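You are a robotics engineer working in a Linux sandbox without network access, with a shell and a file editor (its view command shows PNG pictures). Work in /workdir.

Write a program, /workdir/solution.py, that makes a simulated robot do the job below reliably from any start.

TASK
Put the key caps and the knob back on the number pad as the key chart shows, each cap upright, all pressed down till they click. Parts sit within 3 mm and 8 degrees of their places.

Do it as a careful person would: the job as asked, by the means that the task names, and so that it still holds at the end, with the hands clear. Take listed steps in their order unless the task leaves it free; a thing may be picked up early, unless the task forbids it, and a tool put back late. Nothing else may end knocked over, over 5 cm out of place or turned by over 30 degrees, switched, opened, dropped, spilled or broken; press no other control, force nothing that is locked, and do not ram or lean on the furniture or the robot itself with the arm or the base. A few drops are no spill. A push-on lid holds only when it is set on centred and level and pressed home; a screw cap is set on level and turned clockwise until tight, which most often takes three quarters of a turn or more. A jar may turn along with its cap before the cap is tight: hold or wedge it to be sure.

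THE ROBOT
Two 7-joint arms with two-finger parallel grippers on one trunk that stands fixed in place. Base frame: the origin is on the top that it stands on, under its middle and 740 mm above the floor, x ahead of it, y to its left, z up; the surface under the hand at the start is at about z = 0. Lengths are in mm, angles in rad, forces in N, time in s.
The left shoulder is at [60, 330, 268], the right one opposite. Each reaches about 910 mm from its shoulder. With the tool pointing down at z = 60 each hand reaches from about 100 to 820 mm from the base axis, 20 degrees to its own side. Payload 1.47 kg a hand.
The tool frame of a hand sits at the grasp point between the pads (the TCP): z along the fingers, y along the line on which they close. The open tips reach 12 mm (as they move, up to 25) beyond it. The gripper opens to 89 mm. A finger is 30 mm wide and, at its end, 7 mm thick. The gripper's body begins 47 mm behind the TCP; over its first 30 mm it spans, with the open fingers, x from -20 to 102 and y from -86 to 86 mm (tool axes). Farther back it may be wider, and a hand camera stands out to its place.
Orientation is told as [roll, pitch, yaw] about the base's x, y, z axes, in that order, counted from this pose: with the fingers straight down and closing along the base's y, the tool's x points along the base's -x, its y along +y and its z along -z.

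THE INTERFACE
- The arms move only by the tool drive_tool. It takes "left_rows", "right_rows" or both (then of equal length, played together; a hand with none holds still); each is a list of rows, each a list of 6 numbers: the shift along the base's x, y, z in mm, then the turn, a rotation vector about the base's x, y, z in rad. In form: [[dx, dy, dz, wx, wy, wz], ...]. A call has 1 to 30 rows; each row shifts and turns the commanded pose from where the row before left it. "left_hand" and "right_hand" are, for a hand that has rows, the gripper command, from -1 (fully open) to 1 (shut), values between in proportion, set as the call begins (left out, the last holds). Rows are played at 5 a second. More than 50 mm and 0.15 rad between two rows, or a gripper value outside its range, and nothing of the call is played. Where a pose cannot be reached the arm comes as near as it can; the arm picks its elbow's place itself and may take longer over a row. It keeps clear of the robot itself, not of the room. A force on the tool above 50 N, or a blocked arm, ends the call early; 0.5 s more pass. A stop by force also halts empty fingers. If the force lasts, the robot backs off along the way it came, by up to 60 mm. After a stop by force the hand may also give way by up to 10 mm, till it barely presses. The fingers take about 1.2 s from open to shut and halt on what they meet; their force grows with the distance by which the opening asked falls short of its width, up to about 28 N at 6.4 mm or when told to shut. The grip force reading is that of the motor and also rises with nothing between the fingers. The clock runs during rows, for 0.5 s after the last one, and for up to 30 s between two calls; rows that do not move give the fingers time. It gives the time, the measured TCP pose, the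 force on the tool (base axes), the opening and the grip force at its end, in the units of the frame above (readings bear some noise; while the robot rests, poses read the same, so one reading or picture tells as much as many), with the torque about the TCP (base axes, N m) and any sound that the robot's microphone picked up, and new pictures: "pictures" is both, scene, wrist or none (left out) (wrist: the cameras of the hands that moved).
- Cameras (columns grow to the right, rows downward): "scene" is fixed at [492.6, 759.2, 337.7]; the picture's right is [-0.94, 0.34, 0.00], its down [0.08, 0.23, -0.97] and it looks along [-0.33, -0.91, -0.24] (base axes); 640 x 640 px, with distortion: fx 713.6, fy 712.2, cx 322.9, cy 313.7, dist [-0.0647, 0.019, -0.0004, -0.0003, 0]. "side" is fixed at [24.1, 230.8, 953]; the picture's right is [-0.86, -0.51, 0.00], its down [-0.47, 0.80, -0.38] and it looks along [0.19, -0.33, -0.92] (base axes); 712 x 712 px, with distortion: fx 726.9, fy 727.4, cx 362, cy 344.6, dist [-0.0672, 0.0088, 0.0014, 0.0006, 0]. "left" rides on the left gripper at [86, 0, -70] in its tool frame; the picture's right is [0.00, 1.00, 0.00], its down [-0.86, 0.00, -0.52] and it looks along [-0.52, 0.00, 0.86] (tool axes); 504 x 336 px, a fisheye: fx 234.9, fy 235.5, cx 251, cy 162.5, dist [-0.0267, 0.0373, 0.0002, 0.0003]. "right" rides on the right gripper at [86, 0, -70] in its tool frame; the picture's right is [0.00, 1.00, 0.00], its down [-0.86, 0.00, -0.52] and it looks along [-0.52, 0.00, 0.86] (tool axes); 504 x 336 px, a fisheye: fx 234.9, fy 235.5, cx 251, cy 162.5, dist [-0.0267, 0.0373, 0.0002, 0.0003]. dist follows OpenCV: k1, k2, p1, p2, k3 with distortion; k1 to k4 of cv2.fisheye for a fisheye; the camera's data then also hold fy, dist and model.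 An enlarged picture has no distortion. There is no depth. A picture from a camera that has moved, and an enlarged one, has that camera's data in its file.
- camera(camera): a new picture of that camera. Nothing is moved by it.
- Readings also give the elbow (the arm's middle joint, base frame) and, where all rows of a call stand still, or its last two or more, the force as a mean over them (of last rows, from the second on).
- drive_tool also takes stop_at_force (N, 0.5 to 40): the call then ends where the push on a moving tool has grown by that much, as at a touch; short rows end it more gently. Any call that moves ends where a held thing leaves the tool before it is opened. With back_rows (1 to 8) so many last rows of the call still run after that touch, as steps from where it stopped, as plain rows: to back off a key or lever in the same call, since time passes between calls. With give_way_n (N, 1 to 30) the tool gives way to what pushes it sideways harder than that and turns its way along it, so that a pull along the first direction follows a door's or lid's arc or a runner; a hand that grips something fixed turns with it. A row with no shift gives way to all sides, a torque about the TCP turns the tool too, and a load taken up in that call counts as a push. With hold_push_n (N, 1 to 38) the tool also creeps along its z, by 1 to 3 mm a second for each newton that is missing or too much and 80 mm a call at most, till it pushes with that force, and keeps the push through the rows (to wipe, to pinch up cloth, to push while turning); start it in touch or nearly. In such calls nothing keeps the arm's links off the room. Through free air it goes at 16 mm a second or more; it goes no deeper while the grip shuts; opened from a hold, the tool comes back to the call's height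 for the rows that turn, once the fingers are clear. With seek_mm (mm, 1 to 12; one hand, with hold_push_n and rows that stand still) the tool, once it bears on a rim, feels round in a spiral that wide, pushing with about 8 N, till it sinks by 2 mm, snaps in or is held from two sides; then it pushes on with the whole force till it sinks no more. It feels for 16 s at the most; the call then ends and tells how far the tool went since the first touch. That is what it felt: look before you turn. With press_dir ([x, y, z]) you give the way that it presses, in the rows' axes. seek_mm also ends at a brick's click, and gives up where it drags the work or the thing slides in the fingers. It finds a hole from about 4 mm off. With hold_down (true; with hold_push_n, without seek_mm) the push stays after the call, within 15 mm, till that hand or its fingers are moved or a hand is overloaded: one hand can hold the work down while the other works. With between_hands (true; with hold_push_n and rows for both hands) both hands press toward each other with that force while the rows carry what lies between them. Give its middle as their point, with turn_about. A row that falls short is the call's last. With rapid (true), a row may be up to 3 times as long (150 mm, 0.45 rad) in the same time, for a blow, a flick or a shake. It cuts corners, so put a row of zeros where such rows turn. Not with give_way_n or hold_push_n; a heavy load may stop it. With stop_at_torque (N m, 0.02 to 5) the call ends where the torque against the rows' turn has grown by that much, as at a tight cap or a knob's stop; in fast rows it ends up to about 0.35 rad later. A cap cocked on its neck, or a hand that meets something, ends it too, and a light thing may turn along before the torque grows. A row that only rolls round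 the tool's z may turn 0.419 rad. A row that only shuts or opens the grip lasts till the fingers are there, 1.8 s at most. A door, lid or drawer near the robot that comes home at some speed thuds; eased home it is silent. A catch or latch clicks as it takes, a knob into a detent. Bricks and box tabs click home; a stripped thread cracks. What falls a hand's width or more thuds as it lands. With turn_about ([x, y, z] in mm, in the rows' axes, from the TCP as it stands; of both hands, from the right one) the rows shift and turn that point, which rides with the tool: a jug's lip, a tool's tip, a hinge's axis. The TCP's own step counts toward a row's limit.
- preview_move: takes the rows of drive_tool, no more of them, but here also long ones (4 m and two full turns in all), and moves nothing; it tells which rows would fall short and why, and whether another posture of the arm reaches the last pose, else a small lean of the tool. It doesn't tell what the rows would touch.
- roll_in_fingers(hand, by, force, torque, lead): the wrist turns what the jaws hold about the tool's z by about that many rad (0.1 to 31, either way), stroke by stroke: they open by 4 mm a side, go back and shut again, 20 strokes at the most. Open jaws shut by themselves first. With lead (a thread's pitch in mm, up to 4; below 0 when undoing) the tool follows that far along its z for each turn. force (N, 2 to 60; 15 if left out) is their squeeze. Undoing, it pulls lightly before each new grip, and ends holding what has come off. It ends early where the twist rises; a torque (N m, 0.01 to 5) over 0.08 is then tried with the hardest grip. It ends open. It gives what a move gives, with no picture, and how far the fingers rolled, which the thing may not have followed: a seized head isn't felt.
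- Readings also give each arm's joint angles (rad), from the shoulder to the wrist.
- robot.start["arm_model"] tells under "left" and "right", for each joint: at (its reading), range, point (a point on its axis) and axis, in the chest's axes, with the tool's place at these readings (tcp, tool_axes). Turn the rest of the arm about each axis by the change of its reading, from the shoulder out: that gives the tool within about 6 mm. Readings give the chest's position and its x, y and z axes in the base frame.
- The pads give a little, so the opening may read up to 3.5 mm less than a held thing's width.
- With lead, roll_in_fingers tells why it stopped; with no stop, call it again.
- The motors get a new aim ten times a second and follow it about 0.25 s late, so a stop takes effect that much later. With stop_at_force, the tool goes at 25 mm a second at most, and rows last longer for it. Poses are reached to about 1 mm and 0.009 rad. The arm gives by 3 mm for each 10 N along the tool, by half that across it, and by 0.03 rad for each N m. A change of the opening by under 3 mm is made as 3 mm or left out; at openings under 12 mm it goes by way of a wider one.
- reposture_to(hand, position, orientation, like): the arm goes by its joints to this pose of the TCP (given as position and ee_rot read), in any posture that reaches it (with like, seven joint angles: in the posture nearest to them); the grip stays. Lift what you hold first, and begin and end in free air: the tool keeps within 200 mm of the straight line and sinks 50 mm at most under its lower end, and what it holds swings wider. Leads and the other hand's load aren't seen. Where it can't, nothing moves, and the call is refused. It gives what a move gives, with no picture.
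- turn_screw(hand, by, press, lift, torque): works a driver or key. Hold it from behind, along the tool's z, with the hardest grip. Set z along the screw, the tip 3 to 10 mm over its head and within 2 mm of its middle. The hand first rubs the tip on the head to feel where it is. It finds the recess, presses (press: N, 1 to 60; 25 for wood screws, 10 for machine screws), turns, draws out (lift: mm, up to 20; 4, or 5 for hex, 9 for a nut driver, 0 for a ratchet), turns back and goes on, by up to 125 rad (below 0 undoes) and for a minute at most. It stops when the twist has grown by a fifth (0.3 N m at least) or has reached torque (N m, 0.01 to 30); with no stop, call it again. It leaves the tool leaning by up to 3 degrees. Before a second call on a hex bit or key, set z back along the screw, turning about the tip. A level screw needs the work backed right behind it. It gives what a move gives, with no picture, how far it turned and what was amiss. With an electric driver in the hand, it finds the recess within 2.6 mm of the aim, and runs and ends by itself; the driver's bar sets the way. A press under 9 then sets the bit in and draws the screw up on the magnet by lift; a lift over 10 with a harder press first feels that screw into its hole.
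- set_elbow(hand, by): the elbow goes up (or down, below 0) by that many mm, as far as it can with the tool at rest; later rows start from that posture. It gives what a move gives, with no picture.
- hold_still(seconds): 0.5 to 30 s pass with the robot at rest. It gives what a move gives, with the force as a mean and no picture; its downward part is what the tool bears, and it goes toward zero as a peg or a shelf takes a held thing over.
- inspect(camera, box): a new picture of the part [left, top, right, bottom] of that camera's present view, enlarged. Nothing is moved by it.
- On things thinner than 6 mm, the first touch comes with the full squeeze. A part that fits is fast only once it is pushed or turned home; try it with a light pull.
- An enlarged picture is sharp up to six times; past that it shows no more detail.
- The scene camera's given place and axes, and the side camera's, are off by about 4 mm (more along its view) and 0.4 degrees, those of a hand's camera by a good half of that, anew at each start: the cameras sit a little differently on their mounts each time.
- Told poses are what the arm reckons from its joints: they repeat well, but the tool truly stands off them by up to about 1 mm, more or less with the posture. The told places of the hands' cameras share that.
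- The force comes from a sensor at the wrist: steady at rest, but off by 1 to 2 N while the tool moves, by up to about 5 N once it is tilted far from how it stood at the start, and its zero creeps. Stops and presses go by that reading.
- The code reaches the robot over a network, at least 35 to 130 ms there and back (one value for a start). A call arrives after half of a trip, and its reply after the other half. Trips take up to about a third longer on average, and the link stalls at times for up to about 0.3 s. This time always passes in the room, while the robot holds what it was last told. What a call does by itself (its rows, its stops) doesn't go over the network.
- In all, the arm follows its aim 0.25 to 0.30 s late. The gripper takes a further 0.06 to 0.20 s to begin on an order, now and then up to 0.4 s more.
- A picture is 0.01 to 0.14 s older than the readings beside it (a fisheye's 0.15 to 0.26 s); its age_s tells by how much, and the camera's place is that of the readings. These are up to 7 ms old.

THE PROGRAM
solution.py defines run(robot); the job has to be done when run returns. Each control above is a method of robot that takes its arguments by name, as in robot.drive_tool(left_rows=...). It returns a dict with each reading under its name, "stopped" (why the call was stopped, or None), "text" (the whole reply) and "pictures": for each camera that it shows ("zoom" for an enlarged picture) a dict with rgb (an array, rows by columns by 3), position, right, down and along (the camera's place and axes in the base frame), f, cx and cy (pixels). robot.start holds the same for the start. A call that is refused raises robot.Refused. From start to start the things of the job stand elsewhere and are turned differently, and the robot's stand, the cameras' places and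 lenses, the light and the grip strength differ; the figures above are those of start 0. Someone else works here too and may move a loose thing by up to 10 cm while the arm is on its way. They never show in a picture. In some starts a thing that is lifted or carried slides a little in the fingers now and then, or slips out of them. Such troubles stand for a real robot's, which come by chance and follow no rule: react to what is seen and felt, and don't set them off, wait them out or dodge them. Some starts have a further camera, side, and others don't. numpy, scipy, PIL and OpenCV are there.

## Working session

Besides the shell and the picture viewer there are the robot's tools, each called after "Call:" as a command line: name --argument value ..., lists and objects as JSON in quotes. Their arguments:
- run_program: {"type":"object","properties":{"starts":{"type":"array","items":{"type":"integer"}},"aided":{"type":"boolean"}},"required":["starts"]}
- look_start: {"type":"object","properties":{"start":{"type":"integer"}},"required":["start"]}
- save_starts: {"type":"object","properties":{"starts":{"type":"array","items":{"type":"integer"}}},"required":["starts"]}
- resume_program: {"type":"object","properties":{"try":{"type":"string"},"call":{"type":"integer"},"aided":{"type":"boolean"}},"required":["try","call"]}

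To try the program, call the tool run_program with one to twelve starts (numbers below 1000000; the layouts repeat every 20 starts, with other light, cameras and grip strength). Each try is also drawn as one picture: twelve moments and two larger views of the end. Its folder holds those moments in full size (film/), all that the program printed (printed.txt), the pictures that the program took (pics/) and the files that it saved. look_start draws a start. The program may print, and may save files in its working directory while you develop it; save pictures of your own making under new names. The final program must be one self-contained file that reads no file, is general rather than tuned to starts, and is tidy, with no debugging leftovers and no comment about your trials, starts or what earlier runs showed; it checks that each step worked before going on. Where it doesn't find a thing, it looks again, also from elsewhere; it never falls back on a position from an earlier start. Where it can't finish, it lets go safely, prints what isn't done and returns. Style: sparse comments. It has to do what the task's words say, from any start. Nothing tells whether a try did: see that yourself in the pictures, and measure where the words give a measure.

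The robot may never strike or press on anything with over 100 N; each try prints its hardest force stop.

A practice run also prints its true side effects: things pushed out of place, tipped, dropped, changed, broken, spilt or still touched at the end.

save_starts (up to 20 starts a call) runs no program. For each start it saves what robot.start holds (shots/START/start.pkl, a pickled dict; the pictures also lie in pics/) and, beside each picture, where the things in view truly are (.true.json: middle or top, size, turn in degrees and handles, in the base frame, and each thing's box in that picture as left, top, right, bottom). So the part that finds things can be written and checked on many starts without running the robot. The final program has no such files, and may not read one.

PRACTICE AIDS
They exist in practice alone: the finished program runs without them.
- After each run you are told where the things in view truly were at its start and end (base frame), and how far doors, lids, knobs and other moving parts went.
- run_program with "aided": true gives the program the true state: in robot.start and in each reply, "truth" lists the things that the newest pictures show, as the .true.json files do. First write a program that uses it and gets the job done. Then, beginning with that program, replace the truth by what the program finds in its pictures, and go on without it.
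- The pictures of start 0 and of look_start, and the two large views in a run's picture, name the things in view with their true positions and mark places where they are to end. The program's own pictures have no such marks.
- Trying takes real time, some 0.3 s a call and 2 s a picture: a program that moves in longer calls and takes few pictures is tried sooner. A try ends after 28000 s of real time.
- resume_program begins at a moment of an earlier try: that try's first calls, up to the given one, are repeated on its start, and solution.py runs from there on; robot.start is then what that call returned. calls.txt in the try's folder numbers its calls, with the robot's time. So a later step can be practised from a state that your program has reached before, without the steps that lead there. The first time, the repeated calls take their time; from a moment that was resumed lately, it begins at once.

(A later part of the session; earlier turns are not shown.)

```bash
cd /workdir && wc -l src/*.py solution.py && cat src/a_head.py src/b_vision.py
```

```text
   118 src/a_head.py
   371 src/b_vision.py
   256 src/c_arm.py
   417 src/d_scene.py
     6 src/dev.py
   387 src/e_job.py
  1578 solution.py
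  3133 total
"""Puts the key caps and the knob back on the number pad. Lengths are in mm, angles in rad."""
import base64
import zlib
from collections import Counter, namedtuple
from contextlib import suppress
from itertools import product

import cv2
import numpy as np
from scipy.optimize import least_squares, linear_sum_assignment, minimize
from scipy.sparse.csgraph import dijkstra
from scipy.spatial.transform import Rotation

# A cap's or the pad's own axes: x to the right of the lettering, y toward its top.
PITCH = 19.2
USUAL_CELLS = {
    'Esc': (0, 3.156), 'Num': (0, 2), '/': (1, 2), 'x': (2, 2), '-': (3, 2),
    '7': (0, 1), '8': (1, 1), '9': (2, 1), '4': (0, 0), '5': (1, 0), '6': (2, 0),
    '1': (0, -1), '2': (1, -1), '3': (2, -1), 'Del': (2, -2),
    '+': (3, 0.5), 'Enter': (3, -1.5), '0': (0.5, -2), 'knob': (3, 3.156)}
USUAL = {n: np.array([(c - 1.5) * PITCH, r * PITCH, 0]) for n, (c, r) in USUAL_CELLS.items()}
CAPS = [n for n in USUAL if n != 'knob']
TEAL = ('+', 'Enter', '0')
SIZE = {n: np.array([18., 18, 14]) for n in CAPS}
SIZE.update({'+': np.array([18, 37.2, 14]), 'Enter': np.array([18, 37.2, 14]),
             '0': np.array([37.2, 18, 14]), 'knob': np.array([16., 16, 18])})
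PAD_SIZE, PAD_MIDDLE = np.array([96., 142]), np.array([0, 6.2, 0])
COLOUR = {n: 'yellow' if n == 'knob' else 'teal' if n in TEAL else 'cream' for n in USUAL}
TAPER = 1.7
PLATE_Z, HOUSING_Z, SEAT_Z, STEM_Z, STEM_TIP_Z, SHAFT_TIP_Z = 14, 17, 18.1, 19.8, 22.1, 29
CARD_LEFT, CARD_RIGHT, CARD_HIGH, CARD_LEAN = -109, 313, 300, 0.525
DIAGRAM_UP, DIAGRAM_SCALE = 137, 1.947

# The lettering of CAPS: 26 x 36 pixels each, 3 pixels a mm, 8 grey levels.
GLYPHS = """
@@GLYPHS@@
"""

CAMERA_AT = np.array([86., 0, -70])
CAMERA_AXES = np.array([[0, 1, 0], [-0.8548, 0, -0.519], [-0.519, 0, 0.8548]]).T
UP = np.array([0, 0, 1.])
RES = 6


# A part's pose; read says that its lettering was seen, so that the axes are its own.
Part = namedtuple('Part', 'axes middle read')


class Trouble(Exception):
    """A step didn't work out."""


class Fatal(Exception):
    """The job can't go on."""


def rotv(w):
    return Rotation.from_rotvec(w).as_matrix()


def rotz(a):
    return rotv(np.multiply.outer(a, UP))


def rotvec(R):
    return Rotation.from_matrix(R).as_rotvec()


def heading(R):
    return np.arctan2(R[1, 0], R[0, 0])


def wrap(a):
    return (a + np.pi) % (2 * np.pi) - np.pi


def tool_axes(yaw, pitch=0.):
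    return rotz(yaw) @ rotv(np.multiply.outer(pitch + np.pi, [0, 1, 0]))


def at_height(p, z):
    return np.array([p[0], p[1], z], float)


def grid(half_x, half_y, res):
    x, y = (np.arange(-round(h * res), round(h * res) + 1) / res for h in (half_x, half_y))
    u, v = np.meshgrid(x, -y)
    return np.stack([u, v, 0 * u], -1)


def box_points(middle, half, counts=(2, 2, 2)):
    steps = [np.linspace(m - h, m + h, n) for m, h, n in zip(middle, half, counts)]
    return np.stack(np.meshgrid(*steps), -1).reshape(-1, 3)


def box_distance(points, middle, half):
    d = abs(points - middle) - half
    return np.linalg.norm(np.maximum(d, 0), axis=-1) + np.minimum(d.max(-1), 0)


def blur(image, sigma):
    return cv2.GaussianBlur(np.ascontiguousarray(image, np.float32), (0, 0), sigma)


def swell(image, by):
    return cv2.dilate(image.astype(np.float32), cv2.getStructuringElement(cv2.MORPH_ELLIPSE, (2 * by + 1,) * 2))


def look_up(image, pixels, mode=cv2.INTER_LINEAR):
    pixels = pixels.astype(np.float32)
    return cv2.remap(image, pixels[..., 0], pixels[..., 1], mode).astype(np.float32)


def unit_rows(a):
    a = a - a.mean(-1, keepdims=True)
    return a / (np.linalg.norm(a, axis=-1, keepdims=True) + 1e-6)


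# ---------------------------------------------------------------- seeing

MAP = grid(400, 550, 1) + [300, 0, 14]


def cells(points):
    """The rows and the columns of points on the map."""
    return tuple(np.clip(np.round(d), 0, n - 1).astype(int) for d, n in zip(
        (MAP[0, 0, 1] - points[..., 1], points[..., 0] - MAP[0, 0, 0]), MAP.shape))


class View:
    """A hand camera's picture; offset corrects the camera's place, in tool axes, and wood is the table's tint."""

    def __init__(self, picture, offset=np.zeros(3), wood=np.zeros(2)):
        self.rgb, self.wood = np.array(picture['rgb'], order='C'), wood
        self.R = np.array([picture['right'], picture['down'], picture['along']], float).T
        self.tool = self.R @ CAMERA_AXES.T
        self.eye = np.array(picture['position'], float) + self.tool @ offset
        self.focal = np.array([picture['f'], picture.get('fy', picture['f'])])
        self.centre = np.array([picture['cx'], picture['cy']])
        self.fisheye = picture['dist'] if picture.get('model') == 'fisheye' else None

    def project(self, points):
        c = (np.asarray(points, float) - self.eye) @ self.R
        if self.fisheye is None:
            return c[..., :2] / np.maximum(c[..., 2:], 1e-3) * self.focal + self.centre
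        r = np.linalg.norm(c[..., :2], axis=-1, keepdims=True) + 1e-9
        t = np.arctan2(r, c[..., 2:])
        t = t * (1 + sum(k * t ** (2 * i + 2) for i, k in enumerate(self.fisheye)))
        return c[..., :2] / r * t * self.focal + self.centre

    def sample(self, points):
        return look_up(self.rgb, self.project(points))

    def shows(self, points, margin=0):
        u = self.project(points)
        return np.all((u >= margin) & (u < np.array(self.rgb.shape[1::-1]) - 1 - margin), axis=-1)

    def before_fingers(self, points, slope=0.82):
        ray = (points - self.eye) @ self.tool
        return -ray[..., 0] < slope * ray[..., 2]

    def slide(self, points, z):
        """The points at height z on the lines of sight through points."""
        ray = points - self.eye
        return self.eye + ray * (z - self.eye[2]) / ray[..., 2:]

    def tints(self, rgb):
        """The logarithms of red and of blue over green, less those of the table."""
        logs = np.log(rgb + 3)
        return np.moveaxis(logs[..., ::2] - logs[..., 1:2] - self.wood, -1, 0)

    def colours(self, rgb, ground=255):
        """Where rgb has each of the parts' colours; ground is the blue of the background."""
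        red, blue = self.tints(rgb)
        return {'teal': red < -0.55, 'yellow': (blue < -0.5) & (red > -0.35),
                'cream': (rgb[..., 2] > 1.5 * ground + 4) & (red > -0.45) & (blue > -0.2)}


def table_tint(view):
    points = grid(140, 300, 0.2) + [250, 0, 0]
    return np.median(view.tints(view.sample(points))[:, view.shows(points, 5) & view.before_fingers(points)], axis=1)


def find_wall(view):
    """The y at which the table ends on the robot's right."""
    points = grid(80, 140, 0.5) + [380, -610, 0]
    red, blue = view.tints(view.sample(points))
    return points[np.argmax(np.r_[np.median(red - blue, axis=1)[:-1] < -0.2, True]), 0, 1]


TURNS = np.radians(np.arange(0, 360, 10))
SHAPE_MATCH = 0.54
FACE = grid(9, 9, RES)
LEGEND = (abs(FACE[..., 0]) <= 6) & (abs(FACE[..., 1]) <= 6.2)


def make_templates():
    raw = zlib.decompress(base64.b85decode(''.join(GLYPHS.split())))
    glyphs = np.frombuffer(raw, np.uint8).reshape(len(CAPS), 26, 36).astype(np.float32) / 7
    u, v = FACE[..., 0].astype(np.float32), FACE[..., 1].astype(np.float32)
    bar = np.clip((4.2 - abs(u)) * RES + 0.5, 0, 1) * np.clip((0.63 - abs(v + 4.76)) * RES + 0.5, 0, 1)
    return {n: cv2.remap(g, u * 3 + 17.5, (5.5 - v) * 3, cv2.INTER_CUBIC)
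            + blur(bar, 0.6) * (1 if n in TEAL else 0.87) for n, g in zip(CAPS, glyphs)}


TEMPLATE = make_templates()
COARSE = {n: unit_rows(blur(t, 3)[18:-18:3, 18:-18:3].ravel()) for n, t in TEMPLATE.items()}


def ink(rgb, teal, res):
    """Contrast of thin strokes against the face that they are printed on."""
    disc = cv2.getStructuringElement(cv2.MORPH_ELLIPSE, (int(3.6 * res) | 1,) * 2)
    grey = rgb @ np.float32([0.35, 0.55, 0.1]) if teal else rgb[..., 1]
    face = cv2.morphologyEx(blur(grey, 0.25 * res), cv2.MORPH_OPEN if teal else cv2.MORPH_CLOSE, disc)
    return (grey - face if teal else face - grey) / (face + 4)


def search_legend(view, names, R, t, reach, turns=(0.,)):
    """For each name (all of one colour) the best (score, name, axes, place), best first."""
    half = 8 + 1.42 * (6 + reach)
    image = blur(ink(view.sample(grid(half, half, 4) @ R.T + t), names[0] in TEAL, 4), 1.4)
    patch, shifts = grid(6 + reach, 6 + reach, 2), grid(reach, reach, 2).reshape(-1, 3)
    templates = np.array([COARSE[n] for n in names]).T
    scores = []
    for a in turns:
        turned = look_up(image, patch @ rotz(a).T * [4, -4, 0] + len(image) // 2)
        windows = np.lib.stride_tricks.sliding_window_view(turned, (25, 25)).reshape(-1, 625)
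        scores.append(unit_rows(windows) @ templates)
    scores = np.array(scores)
    found = []
    for i, name in enumerate(names):
        a, s = np.unravel_index(np.argmax(scores[..., i]), scores.shape[:2])
        axes = R @ rotz(turns[a])
        found.append((scores[a, s, i], name, axes, t + axes @ shifts[s]))
    return sorted(found, key=lambda f: -f[0])


def fit_legend(view, name, R, t, tilt=1e-4, rise=1e-3):
    """Refines the pose of a cap's top; tilt and rise say how far it may leave its plane."""
    points, moved, score = FACE[LEGEND], np.zeros(6), 0.
    prior = np.array([3, 3, rise, tilt, tilt, 0.2]) ** -2.
    for sigma in (0.7, 0.5, 0.3, 0.3, 0.25, 0.25):
        image = blur(ink(view.sample(FACE @ R.T + t), name in TEAL, RES), sigma * RES)
        model = blur(TEMPLATE[name], sigma * RES)
        seen, wanted = unit_rows(image[LEGEND]), unit_rows(model[LEGEND])
        score = seen @ wanted
        if score < 0.2:
            break
        mean = (image / image[LEGEND].std() + model / model[LEGEND].std()) / (2 * len(points) ** 0.5)
        down, right = (g[LEGEND] for g in np.gradient(mean, 1 / RES))
        ray = points - (view.eye - t) @ R
        slope = np.stack([right, -down, (down * ray[:, 1] - right * ray[:, 0]) / ray[:, 2]], 1)
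        J = np.c_[slope, np.cross(points, slope)]
        J -= J.mean(0) + np.outer(wanted, wanted @ J)
        miss = wanted - seen
        weight = len(points) / ((3 * np.linalg.norm(miss) + 0.06) * sigma * RES) ** 2
        step = np.linalg.solve(J.T @ J * weight + np.diag(prior), J.T @ miss * weight - prior * moved)
        moved += step
        R, t = R @ rotv(step[3:]), t + R @ step[:3]
    return score, name, R, t


def read_cap(view, teal, R, t, reach, turns=(0.,)):
    """(score, name, axes, place) of the legend that fits best near t."""
    names = [n for n in CAPS if (n in TEAL) == teal]
    rough = search_legend(view, names, R, t, reach, turns)
    fits = [fit_legend(view, *f[1:]) for f in rough[:4] if f[0] > max(0.5, rough[0][0] - 0.15)]
    return max(fits, key=lambda f: f[0], default=(0., None, R, t))


def blobs(mask, points, res):
    """(area, middle) of each patch of the mask."""
    count, labels = cv2.connectedComponents(mask.astype(np.uint8))
    sizes = np.bincount(labels.ravel()) / res ** 2
    return [(sizes[k], points[labels == k].mean(0)) for k in range(1, count) if sizes[k] > 5]


def find_knob(view, top, reach):
    """The middle of the top of an upright knob near top."""
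    points = grid(reach + 20, reach + 20, 3) + top - 9 * UP
    for area, middle in blobs(view.colours(blur(view.sample(points), 1.5))['yellow'], points, 3):
        if 150 < area < 600 and np.linalg.norm(middle[:2] - top[:2]) < reach:
            return middle + 9 * UP
    return None


def find_held_knob(view, top):
    """The middle of the held knob's top, from the well lit near edge of its foot."""
    local = grid(9, 13, 6) + [7, 0, 0]
    rgb = blur(view.sample((local + [0, 0, SIZE['knob'][2]]) @ view.tool.T + top), 1.5)
    body = local[view.colours(rgb)['yellow']]
    if len(body) < 600:
        return None
    edge = body[:, 0].max()
    middle = [edge - 7.8, body[body[:, 0] > edge - 5, 1].mean(), 0]
    log('  knob held', middle)  #D
    return top + view.tool @ middle if abs(middle[0]) < 6 else None


def scan_table(view, points, shown):
    """Which of the points, 1 mm apart, aren't bare table, and the (colour, place) of what may be parts."""
    rgb = view.sample(points)
    rgb[~shown] = np.median(rgb[shown], axis=0)
    rgb = blur(rgb, 0.7)
    masks = view.colours(rgb, cv2.medianBlur(rgb[..., 2].astype(np.uint8), 57))
    red, blue = view.tints(rgb)
    foreign = np.any([red - blue < -0.32, red > 0.35, *masks.values()], axis=0)
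    seeds = []
    for colour, size in (('cream', 13), ('teal', 19), ('yellow', 13)):
        mask = cv2.morphologyEx(masks[colour].astype(np.uint8), cv2.MORPH_CLOSE, np.ones((size // 6 * 2 + 1,) * 2))
        labels = cv2.connectedComponents(mask)[1]
        density = blur(mask * (np.bincount(labels.ravel()) < 7 * size ** 2)[labels], 0.35 * size)
        while density.max() > 0.5:
            seeds.append((colour, points.reshape(-1, 3)[np.argmax(density)]))
            density[np.linalg.norm(points - seeds[-1][1], axis=-1) < size] = 0
    return foreign, seeds


def surface_points(name):
    """Points on a part's blank faces and on its edges, each with the normals of the faces that meet there."""
    half = SIZE[name] / 2
    if name == 'knob':
        ring, steps = rotz(np.arange(10) * np.pi / 5)[:, :, 0], (0.5,)
        foot, top, socket, blank = ring * half, ring * half, ring * 3.5, ring * 3.5
    else:
        ring, steps = np.array([[1, 1, 0], [-1, 1, 0], [-1, -1, 0], [1, -1, 0]]), (0.14, 0.5, 0.86)
        foot, top, socket, blank = ring * half, ring * (half - TAPER), ring * 2.9, ring * (half - 3.3)
    foot, top, socket, blank = foot - half * UP, top + half * UP, socket - half * UP, blank + half * UP
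    sides = np.cross(np.roll(foot, -1, 0) - foot, top - foot)
    sides /= np.linalg.norm(sides, axis=1, keepdims=True)
    faces, edges = [], []
    for k, side in enumerate(sides):
        for s in steps:
            a, b, c = (p[k] + s * (p[(k + 1) % len(p)] - p[k]) for p in (foot, top, socket))
            faces += [(a + h * (b - a), side, side) for h in (0.14, 0.5, 0.86)]
            faces += [(a + 0.3 * (c - a), -UP, -UP), (blank[k], UP, UP)]
            edges += [(a, side, -UP), (b, side, UP), (c, -UP, -UP)]
            if name != 'knob':
                edges.append((foot[k] + s * (top[k] - foot[k]), side, sides[k - 1]))
    return np.array(faces + edges), len(faces)


def fit_shape(views, name, middle, reach, height_at, count=3000):
    """The (score, axes, middle) of a part that lies any way up within reach, by breeding random poses."""
    points, blanks = surface_points(name)
    rng, evidence = np.random.default_rng(0), []
    for view in views:
        res = view.focal[0] / np.linalg.norm(view.eye - middle)
        rgb = blur(view.rgb, 0.25 * res)
        slope = np.hypot(*np.gradient(np.log(rgb.mean(-1) + 6))) * res
        edge = slope ** 2 / (slope ** 2 + 0.15 ** 2)
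        match = view.colours(rgb, np.percentile(rgb[..., 2], 30))[COLOUR[name]]
        evidence.append((view, res, match * (1 if name == 'knob' else 1 - edge), edge))
    t = middle + rng.uniform(-1, 1, (count // 10, 200, 3)) * reach
    score = sum(look_up(blur(face, 3 * res), view.project(t)) for view, res, face, _ in evidence)
    t = t.reshape(-1, 3)[np.argsort(-score * (t[..., 2] > height_at(t) + 3), axis=None)[:count]]
    R, quarters = rotv(rng.normal(size=(count, 3)) * 9), Rotation.create_group('O').as_matrix()
    for sigma in np.geomspace(2.2, 0.3, 14):
        p, *normals = (points[:, i] @ R.transpose(0, 2, 1) for i in range(3))
        p += t[:, None]
        sums = np.full((2, count, len(points)), 1e-6)
        for view, res, face, edge in evidence:
            ray = (view.eye - t)[..., None] / np.linalg.norm(view.eye - middle)
            # Faces that look up are the well lit ones.
            weight = np.maximum(*(np.clip(4 * (n @ ray)[..., 0], 0, 1) * (0.2 + n[..., 2].clip(0)) for n in normals))
            u = view.project(p)
            sums[0] += weight * np.c_[look_up(blur(face, sigma * res), u[:, :blanks]),
                                      look_up(blur(edge, sigma * res), u[:, blanks:])]
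            sums[1] += weight
        on_faces, on_edges = (np.divide(*part.sum(2)) for part in np.split(sums, [blanks], 2))
        gaps = p[..., 2] - height_at(p)
        score = np.sqrt(on_faces * on_edges) - 0.1 * (-1.5 - gaps).clip(0).mean(1) - 0.02 * (gaps.min(1) - 3).clip(0)
        order = np.argsort(-score)
        best = score[order[0]], R[order[0]], t[order[0]]
        parents, size = order[(rng.random(count) ** 3 * count / 8).astype(int)], 1.4 * sigma * rng.random((count, 1))
        t = t[parents] + rng.normal(size=(count, 3)) * size
        R = rotv(rng.normal(size=(count, 3)) * size / 8) @ R[parents]
        R[::3] = R[::3] @ quarters[rng.integers(len(quarters), size=len(R[::3]))]
    return best


def find_outline(foreign):
    """The middle and the yaw, up to a half turn, of the patch on the map that is most like the pad."""
    image, points, best = blur(foreign, 1)[::2, ::2], grid(104, 104, 0.5), (-1,)
    for yaw in np.arange(0, np.pi, 0.04):
        d = box_distance((points @ rotz(yaw))[..., :2], 0, PAD_SIZE / 2)
        inside, ring = d < 0, (d > 0) & (d < 12)
        scores = cv2.filter2D(image, -1, inside / inside.sum() - 0.5 * ring / ring.sum())
        if scores.max() > best[0]:
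            best = scores.max(), MAP[::2, ::2].reshape(-1, 3)[np.argmax(scores)], yaw
    log('outline', *best)  #D
    return best[1:] if best[0] > 0.6 else None


def find_stem(view, t, reach):
    points = grid(reach + 5, reach + 5, 5) + t
    rgb = blur(view.sample(points), 1)
    red = rgb[..., 0] - rgb[..., 1:].max(-1) > 0.4 * (rgb[..., 0] + 10)
    stems = [m for area, m in blobs(red, points, 5) if 7 < area < 40 and np.linalg.norm(m - t) < reach]
    return min(stems, key=lambda m: np.linalg.norm(m - t), default=None)


def pad_marks(view, pad, places, seated, reach):
    """For the bare stems and seated caps in view: where each is on the pad, and the line of sight to it."""
    R, marks = rotz(pad[3]), {}
    for name in CAPS:
        local = places[name] + UP * (SEAT_Z + SIZE[name][2] if name in seated else STEM_Z)
        t = pad[:3] + R @ local
        if not view.shows(t, 20):
            continue
        if name in seated:
            score, _, _, t = fit_legend(view, *search_legend(view, [name], R, t, reach)[0][1:])
            t = t if score > 0.86 else None
        else:
            t = find_stem(view, t, reach)
        if t is not None:
            marks[name] = local, t - view.eye
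    return marks


def fit_pad(view, pad, marks, spread):
    """Fits the pad's [x, y, z, yaw], the last two within about spread; also names the marks that agree."""
    if not marks:
        return pad, []
    model, rays = (np.array(column) for column in zip(*marks.values()))

    def misses(v):
        d = model @ rotz(v[3]).T + v[:3] - view.eye
        return d[:, :2] - rays[:, :2] * d[:, 2:] / rays[:, 2:]

    guess = pad - np.r_[np.median(misses(pad), axis=0), 0, 0]
    fit = least_squares(lambda v: np.r_[misses(v).ravel(), 0.25 * (v - pad)[2:] / spread], guess,
                        loss='soft_l1', f_scale=0.3, x_scale=[1, 1, 1, 0.02]).x
    return fit, [n for n, e in zip(marks, misses(fit)) if np.linalg.norm(e) < 1.2]


def card_axes(yaw, lean=CARD_LEAN):
    return rotz(yaw) @ rotv([np.pi / 2 - lean, 0, 0])


def find_chart(view):
    """The key chart's (score, [x, y, yaw, lean, lift]); x, y is the point of its foot under the diagram."""
    res = 0.2
    points = grid(110, 150, res) + [0, 150, 0]
    local = (points - [0, DIAGRAM_UP, 0]) / DIAGRAM_SCALE
    model = np.full(points.shape, 200, np.float32)
    model[np.all(abs(local - PAD_MIDDLE)[..., :2] < PAD_SIZE / 2, -1)] = 55, 60, 70
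    for name, place in USUAL.items():
        colour = (200, 160, 25) if name == 'knob' else (30, 125, 120) if name in TEAL else (170, 160, 140)
        model[np.all(abs(local - place)[..., :2] < SIZE[name][:2] / 2 - 0.5, -1)] = colour
    model = blur(model, 0.7)

    def picture(v, where):
        return blur(view.sample((where + [0, v[4], 0]) @ card_axes(v[2], v[3]).T + [v[0], v[1], 0]), 0.7)

    def match(image):
        return cv2.matchTemplate(image, model, cv2.TM_CCOEFF_NORMED)[0]

    strip, best = grid(510, 150, res) + [0, 150, 0], (-1, None)
    for x in range(350, 680, 10):
        for yaw in np.arange(-0.5, 0.51, 0.1) - np.pi / 2:
            scores = match(picture([x, 0, yaw, CARD_LEAN, 0], strip))
            if scores.max() > best[0]:
                foot = np.array([x, 0, 0]) + rotz(yaw)[:, 0] * (np.argmax(scores) / res - 400)
                best = scores.max(), np.array([foot[0], foot[1], yaw, CARD_LEAN, 0])
    simplex = best[1] + np.r_[np.zeros((1, 5)), np.diag([5, 5, 0.05, 0.03, 3])]
    fit = minimize(lambda v: -match(picture(v, points))[0] + (v[4] / 100) ** 2, best[1], method='Nelder-Mead',
                   options={'initial_simplex': simplex, 'maxfev': 300})
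    return -fit.fun, fit.x


def diagram_points(chart, local):
    card = np.asarray(local) * DIAGRAM_SCALE + [0, DIAGRAM_UP + chart[4], 0]
    return card @ card_axes(chart[2], chart[3]).T + [chart[0], chart[1], 0]


def read_chart(view, chart):
    """The mean match, and the place on the pad that the chart gives each part."""
    scores = np.full((len(CAPS), len(CAPS)), -1.)
    for i, cell in enumerate(CAPS):
        alike = [n for n in CAPS if np.array_equal(SIZE[n], SIZE[cell])]
        for scale in (1.1, 1.2, 1.3):
            axes = card_axes(chart[2], chart[3]) * DIAGRAM_SCALE * scale
            for score, name, _, _ in search_legend(view, alike, axes, diagram_points(chart, USUAL[cell]), 2):
                scores[i, CAPS.index(name)] = max(score, scores[i, CAPS.index(name)])
    cells, caps = linear_sum_assignment(scores + 0.1 * np.eye(len(CAPS)), maximize=True)
    return scores[cells, caps].mean(), dict(USUAL, **{CAPS[n]: USUAL[CAPS[c]] for c, n in zip(cells, caps)})
```

```bash
cd /workdir && cat src/c_arm.py
```

```text
# ---------------------------------------------------------------- the arms

# Spheres round the right arm, upright with all joints at 0: link, from, to, radius, count.
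LINKS = [(0, (0, 0, 0), (0, 0, 220), 55, 5), (1, (0, 0, 268), (0, 75, 268), 50, 2),
         (2, (0, 80, 310), (0, 70, 400), 48, 3), (2, (0, 0, 410), (0, 0, 410), 48, 1),
         (3, (0, 0, 460), (52, -65, 561), 50, 3), (4, (52, 0, 561), (52, 60, 561), 48, 2),
         (4, (20, 50, 620), (-25, 10, 740), 46, 3), (4, (20, -30, 620), (-25, -10, 740), 46, 3),
         (5, (-25, 0, 790), (-25, -20, 903), 45, 3), (5, (-25, 35, 830), (-25, 55, 903), 40, 2),
         (6, (-63, 0, 903), (-101, 0, 903), 45, 2), (6, (-101, 0, 945), (-101, 0, 990), 45, 2)]
# Spheres round the gripper, in tool axes: middle and radius.
GRIPPER = np.array([(0, 12, 5, 20), (0, -12, 5, 20), (0, 30, -35, 28), (0, -30, -35, 28), (0, 25, -78, 38),
                    (0, -25, -78, 38), (0, 15, -120, 42), (0, -15, -120, 42), (-42, 0, -125, 26),
                    (86, 0, -72, 24), (62, 0, -98, 14)], float)
JOINT_LOW = np.array([-2.6, -1.7, -2.5, 0.5, -2.5, -1.3, -2.5])
JOINT_HIGH = np.array([2.6, 1.7, 2.5, 2.85, 2.5, 2.7, 2.5])


def tip_reach(gap):
    """How far the finger tips stand beyond the TCP at this opening."""
    return np.sqrt(53 ** 2 - ((gap - 19) / 2) ** 2) - 28


def gripper_points(span, gap):
    """Points on the gripper at this opening, and on the fingers' way as they close to span; in tool axes."""
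    tip, outside = tip_reach(span), gap / 2 + 7
    finger = np.r_[box_points([0, outside / 2 + span / 4, tip - 15], [15, outside / 2 - span / 4, 15], (11, 5, 6)),
                   box_points([0, outside + 5, tip - 23], [8, 0, 17], (5, 1, 6)),
                   box_points([0, outside + 12, tip - 42], [15, 12, 0], (6, 5, 1))]
    return np.r_[finger, finger * [1, -1, 1], box_points([41, 0, -47], [61, 55, 0], (18, 16, 1))]


class Model:
    """Kinematics of one arm, for many postures at a time."""

    def __init__(self, start, side):
        told = start['arm_model'][side]
        chest, origin = np.array(start['chest axes']), np.array(start['chest position'])
        self.at = np.array(told['at'])
        self.point = np.array(told['point']) @ chest + origin
        self.axis = np.array(told['axis']) @ chest
        self.axis /= np.linalg.norm(self.axis, axis=1, keepdims=True)
        self.tcp = np.array(told['tcp']) @ chest + origin
        self.tool = rotv(rotvec((np.array(told['tool_axes']) @ chest).T))
        self.base = at_height(self.point[0], 0)
        R, t = self.frames(np.zeros((1, 7)))
        balls = [(k, (self.base + p * [1, -np.sign(self.base[1]), 1] - t[0, k]) @ R[0, k], r)
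                 for k, a, b, r, n in LINKS for p in np.linspace(a, b, n)]
        balls += [(7, self.tcp + self.tool @ g[:3], g[3]) for g in GRIPPER]
        self.link, self.middle, self.radius = (np.array(column) for column in zip(*balls))

    def frames(self, q):
        turns = rotv((self.axis * (q - self.at)[..., None]).reshape(-1, 3)).reshape(-1, 7, 3, 3)
        R, t = np.tile(np.eye(3), (len(q), 8, 1, 1)), np.zeros((len(q), 8, 3))
        for i in range(7):
            R[:, i + 1] = R[:, i] @ turns[:, i]
            t[:, i + 1] = t[:, i] + (R[:, i] - R[:, i + 1]) @ self.point[i]
        return R, t

    def pose(self, q):
        R, t = self.frames(q)
        return R[:, 7] @ self.tcp + t[:, 7], R[:, 7] @ self.tool

    def spheres(self, q):
        R, t = self.frames(q)
        return np.einsum('nsij,sj->nsi', R[:, self.link], self.middle) + t[:, self.link]

    def step(self, q, p, axes, free=np.ones(7)):
        """The least joint motion toward a pose, as the arm itself makes it."""
        R, t = self.frames(q)
        tcp = R[:, 7] @ self.tcp + t[:, 7]
        axis = np.einsum('nkij,kj->nki', R[:, :7], self.axis)
        arm = tcp[:, None] - np.einsum('nkij,kj->nki', R[:, :7], self.point) - t[:, :7]
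        J = np.concatenate([np.cross(axis, arm) / 1000, axis], -1) * free[:, None]
        miss = np.c_[(p - tcp) / 1000, rotvec(axes @ (R[:, 7] @ self.tool).transpose(0, 2, 1))]
        dq = (J @ np.linalg.solve(J.transpose(0, 2, 1) @ J + 1e-5 * np.eye(6), miss[..., None]))[..., 0]
        return q + dq / np.maximum(1, abs(dq).max(1, keepdims=True) / 0.7)

    def bearing(self, p):
        return np.arctan2(p[..., 1] - self.base[1], p[..., 0] - self.base[0])

    def solve(self, p, axes, swivel):
        """Postures with the third joint at swivel, and whether they reach the poses."""
        q = np.tile([0, 0.1, 0, 2.0, 0, 1.04, 0], (len(p), 1))
        q[:, 0], q[:, 2] = np.sign(self.axis[0, 2]) * self.bearing(p) - swivel, swivel
        roll = self.pose(q)[1].transpose(0, 2, 1) @ axes
        q[:, 6] = np.arctan2(roll[:, 1, 0], roll[:, 0, 0]) * np.sign(self.axis[6] @ self.tool[:, 2])
        for _ in range(12):
            q = self.step(q, p, axes, np.array([1, 1, 0, 1, 1, 1, 1.]))
        return wrap(q), np.linalg.norm(self.pose(q)[0] - p, axis=1) < 0.5

    def twist(self, start, yaw, end, end_yaw):
        """The turn from yaw to end_yaw that doesn't pass the last joint's stop."""
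        a, b = self.bearing(start), self.bearing(end)
        return b + (end_yaw - b) % (2 * np.pi) - a - (yaw - a) % (2 * np.pi)


class Hand:
    """Moves, touches and pictures of one arm."""

    def __init__(self, robot, side):
        self.robot, self.side = robot, side
        self.model = Model(robot.start, side)
        self.reply = robot.start
        self.wood = table_tint(View(robot.start['pictures'][side]))
        self.offset = np.zeros(3)
        self.touches, self.levels, self.trail, self.refused = [], [], [], []
        self.gauged = self.clicked = False
        self.held, self.asked = None, 89

    def reading(self, name):
        return np.array(self.reply[f'{self.side}_{name}'], float)

    @property
    def position(self):
        return self.reading('position')

    @property
    def axes(self):
        return Rotation.from_euler('xyz', self.reading('ee_rot')).as_matrix() @ tool_axes(0.)

    @property
    def yaw(self):
        return self.reading('ee_rot')[2]

    @property
    def pitch(self):
        return self.reading('ee_rot')[1]

    @property
    def joints(self):
        return self.reading('joint angles')

    @property
    def gap(self):
        return float(self.reading('finger_gap'))

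    @property
    def tips(self):
        return self.position[2] - tip_reach(self.gap)

    @property
    def table(self):
        """The height of the table as this arm reckons it."""
        return float(np.median(self.touches)) if self.touches else 0.

    @property
    def pad_level(self):
        """The same, under the pad."""
        return float(np.median(self.levels[-5:])) if self.levels else self.table

    @property
    def load(self):
        """The held part in the base frame; held has it in tool axes."""
        return self.held._replace(axes=self.axes @ self.held.axes, middle=self.position + self.axes @ self.held.middle)

    @load.setter
    def load(self, part):
        self.held = part._replace(axes=self.axes.T @ part.axes, middle=(part.middle - self.position) @ self.axes)

    def note(self, reply):
        """Takes in a move's reply; tells why the move was stopped."""
        self.reply = reply
        self.clicked |= any(line.startswith('heard') and ('snap' in line or 'click' in line)
                            for line in self.reply['text'].splitlines())
        if (self.reply['stopped'] and 'as was asked' not in self.reply['stopped']) or 'heard' in self.reply['text']:  #D
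            log('   ', [l[:120] for l in self.reply['text'].splitlines() if l.startswith(('heard', 'stopped'))], self.position)  #D
        if self.held and ('left the tool' in (self.reply['stopped'] or '') or self.gap < self.asked + 1):
            self.held = None
            raise Trouble('it slipped out of the fingers')
        return self.reply['stopped']

    def drive(self, rows, gap=None, **options):
        if gap is not None:
            self.asked = gap
            options[f'{self.side}_hand'] = float(np.clip(1 - 2 * gap / 88.7, -1, 1))
        for i in range(0, len(rows), 30):
            options[f'{self.side}_rows'] = np.array(rows[i:i + 30], float).tolist()
            if self.note(self.robot.drive_tool(**options)):
                break
        return self.reply['stopped']

    def move(self, p, turn=None, pitch=0., gap=None, pace=30, **options):
        """A straight move; with turn, the tool also yaws by that much and goes to that pitch."""
        shift, swing = np.asarray(p, float) - self.position, 0 if turn is None else np.hypot(turn, pitch - self.pitch)
        count = int(np.ceil(max(1, np.linalg.norm(shift) / pace, swing / 0.12)))
        rows = np.zeros((count + 1, 6))
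        rows[:-1, :3] = shift / count
        if turn is not None:
            axes = tool_axes(self.yaw + np.linspace(0, turn, count + 1), np.linspace(self.pitch, pitch, count + 1))
            axes[0] = self.axes
            turns = rotvec(axes[1:] @ axes[:-1].transpose(0, 2, 1))
            rows[:-1, 3:] = turns / np.maximum(1, np.linalg.norm(turns, axis=1, keepdims=True) / 0.145)
        if self.drive(rows, gap, **options):
            raise Trouble(self.reply['stopped'])

    def rise(self, z, gap=None, pace=30):
        if self.position[2] < z - 1:
            self.move(at_height(self.position, z), gap=gap, pace=pace)
        elif gap is not None:
            self.grip(gap)

    def grip(self, gap):
        self.drive(np.zeros((2 + int(abs(gap - self.gap) / 12), 6)), gap)

    def take(self, part, gap, widest):
        self.grip(gap)
        if not gap + 1.4 < self.gap < widest:
            raise Trouble('the grip missed')
        self.load = part

    def release(self, by=7):
        self.held = None
        self.grip(self.gap + by)

    def feel_down(self, slow, fast=0.):
        """Sinks by at most fast + slow, till the tool touches something."""
        steps = []
        for way, pace in ((fast, 4), (slow, 0.7)):
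            count = int(np.ceil(way / pace))
            steps += [[0, 0, -way / count, 0, 0, 0] for _ in range(count)]
        return self.drive(steps + [[0] * 6], stop_at_force=3)

    def reposture(self, q):
        """Goes to a posture, unless the robot finds no way there."""
        start, (p, axes) = self.joints, (a[0] for a in self.model.pose(q[None]))
        angles = Rotation.from_matrix(axes @ tool_axes(0.).T).as_euler('xyz')
        try:
            stopped = self.note(self.robot.reposture_to(hand=self.side, position=p.tolist(),
                                                        orientation=angles.tolist(), like=q.tolist()))
        except self.robot.Refused:
            log('   refused', self.side, self.joints, q)  #D
            self.refused.append((start, q))
            return False
        self.trail.append(start)
        if abs(self.joints - q).max() > 0.45 and q is not PARKED:  #D
            log('   reposture off', q, self.joints)  #D
        if stopped or np.linalg.norm(self.position - p) > 10:
            raise Trouble(stopped or 'the arm fell short')
        return True

    def look(self):
        return View(self.robot.camera(camera=self.side)['pictures'][self.side], self.offset, self.wood)

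    def zoom(self, points):
        """An enlarged picture that takes in the points."""
        right, down, along = (self.axes @ CAMERA_AXES).T
        lens = View(dict(self.robot.start['pictures'][self.side], right=right, down=down, along=along,
                         position=self.position + self.axes @ CAMERA_AT), self.offset)
        u = lens.project(np.reshape(points, (-1, 3)))
        size = np.array(lens.rgb.shape[1::-1])
        half = int(np.clip(np.ptp(u, axis=0).max() / 2 + 1, 42, size.min() // 2))
        middle = np.clip(np.round((u.min(0) + u.max(0)) / 2), half, size - half)
        box = [int(b) for b in np.r_[middle - half, middle + half]]
        return View(self.robot.inspect(camera=self.side, box=box)['pictures']['zoom'], self.offset, self.wood)
```

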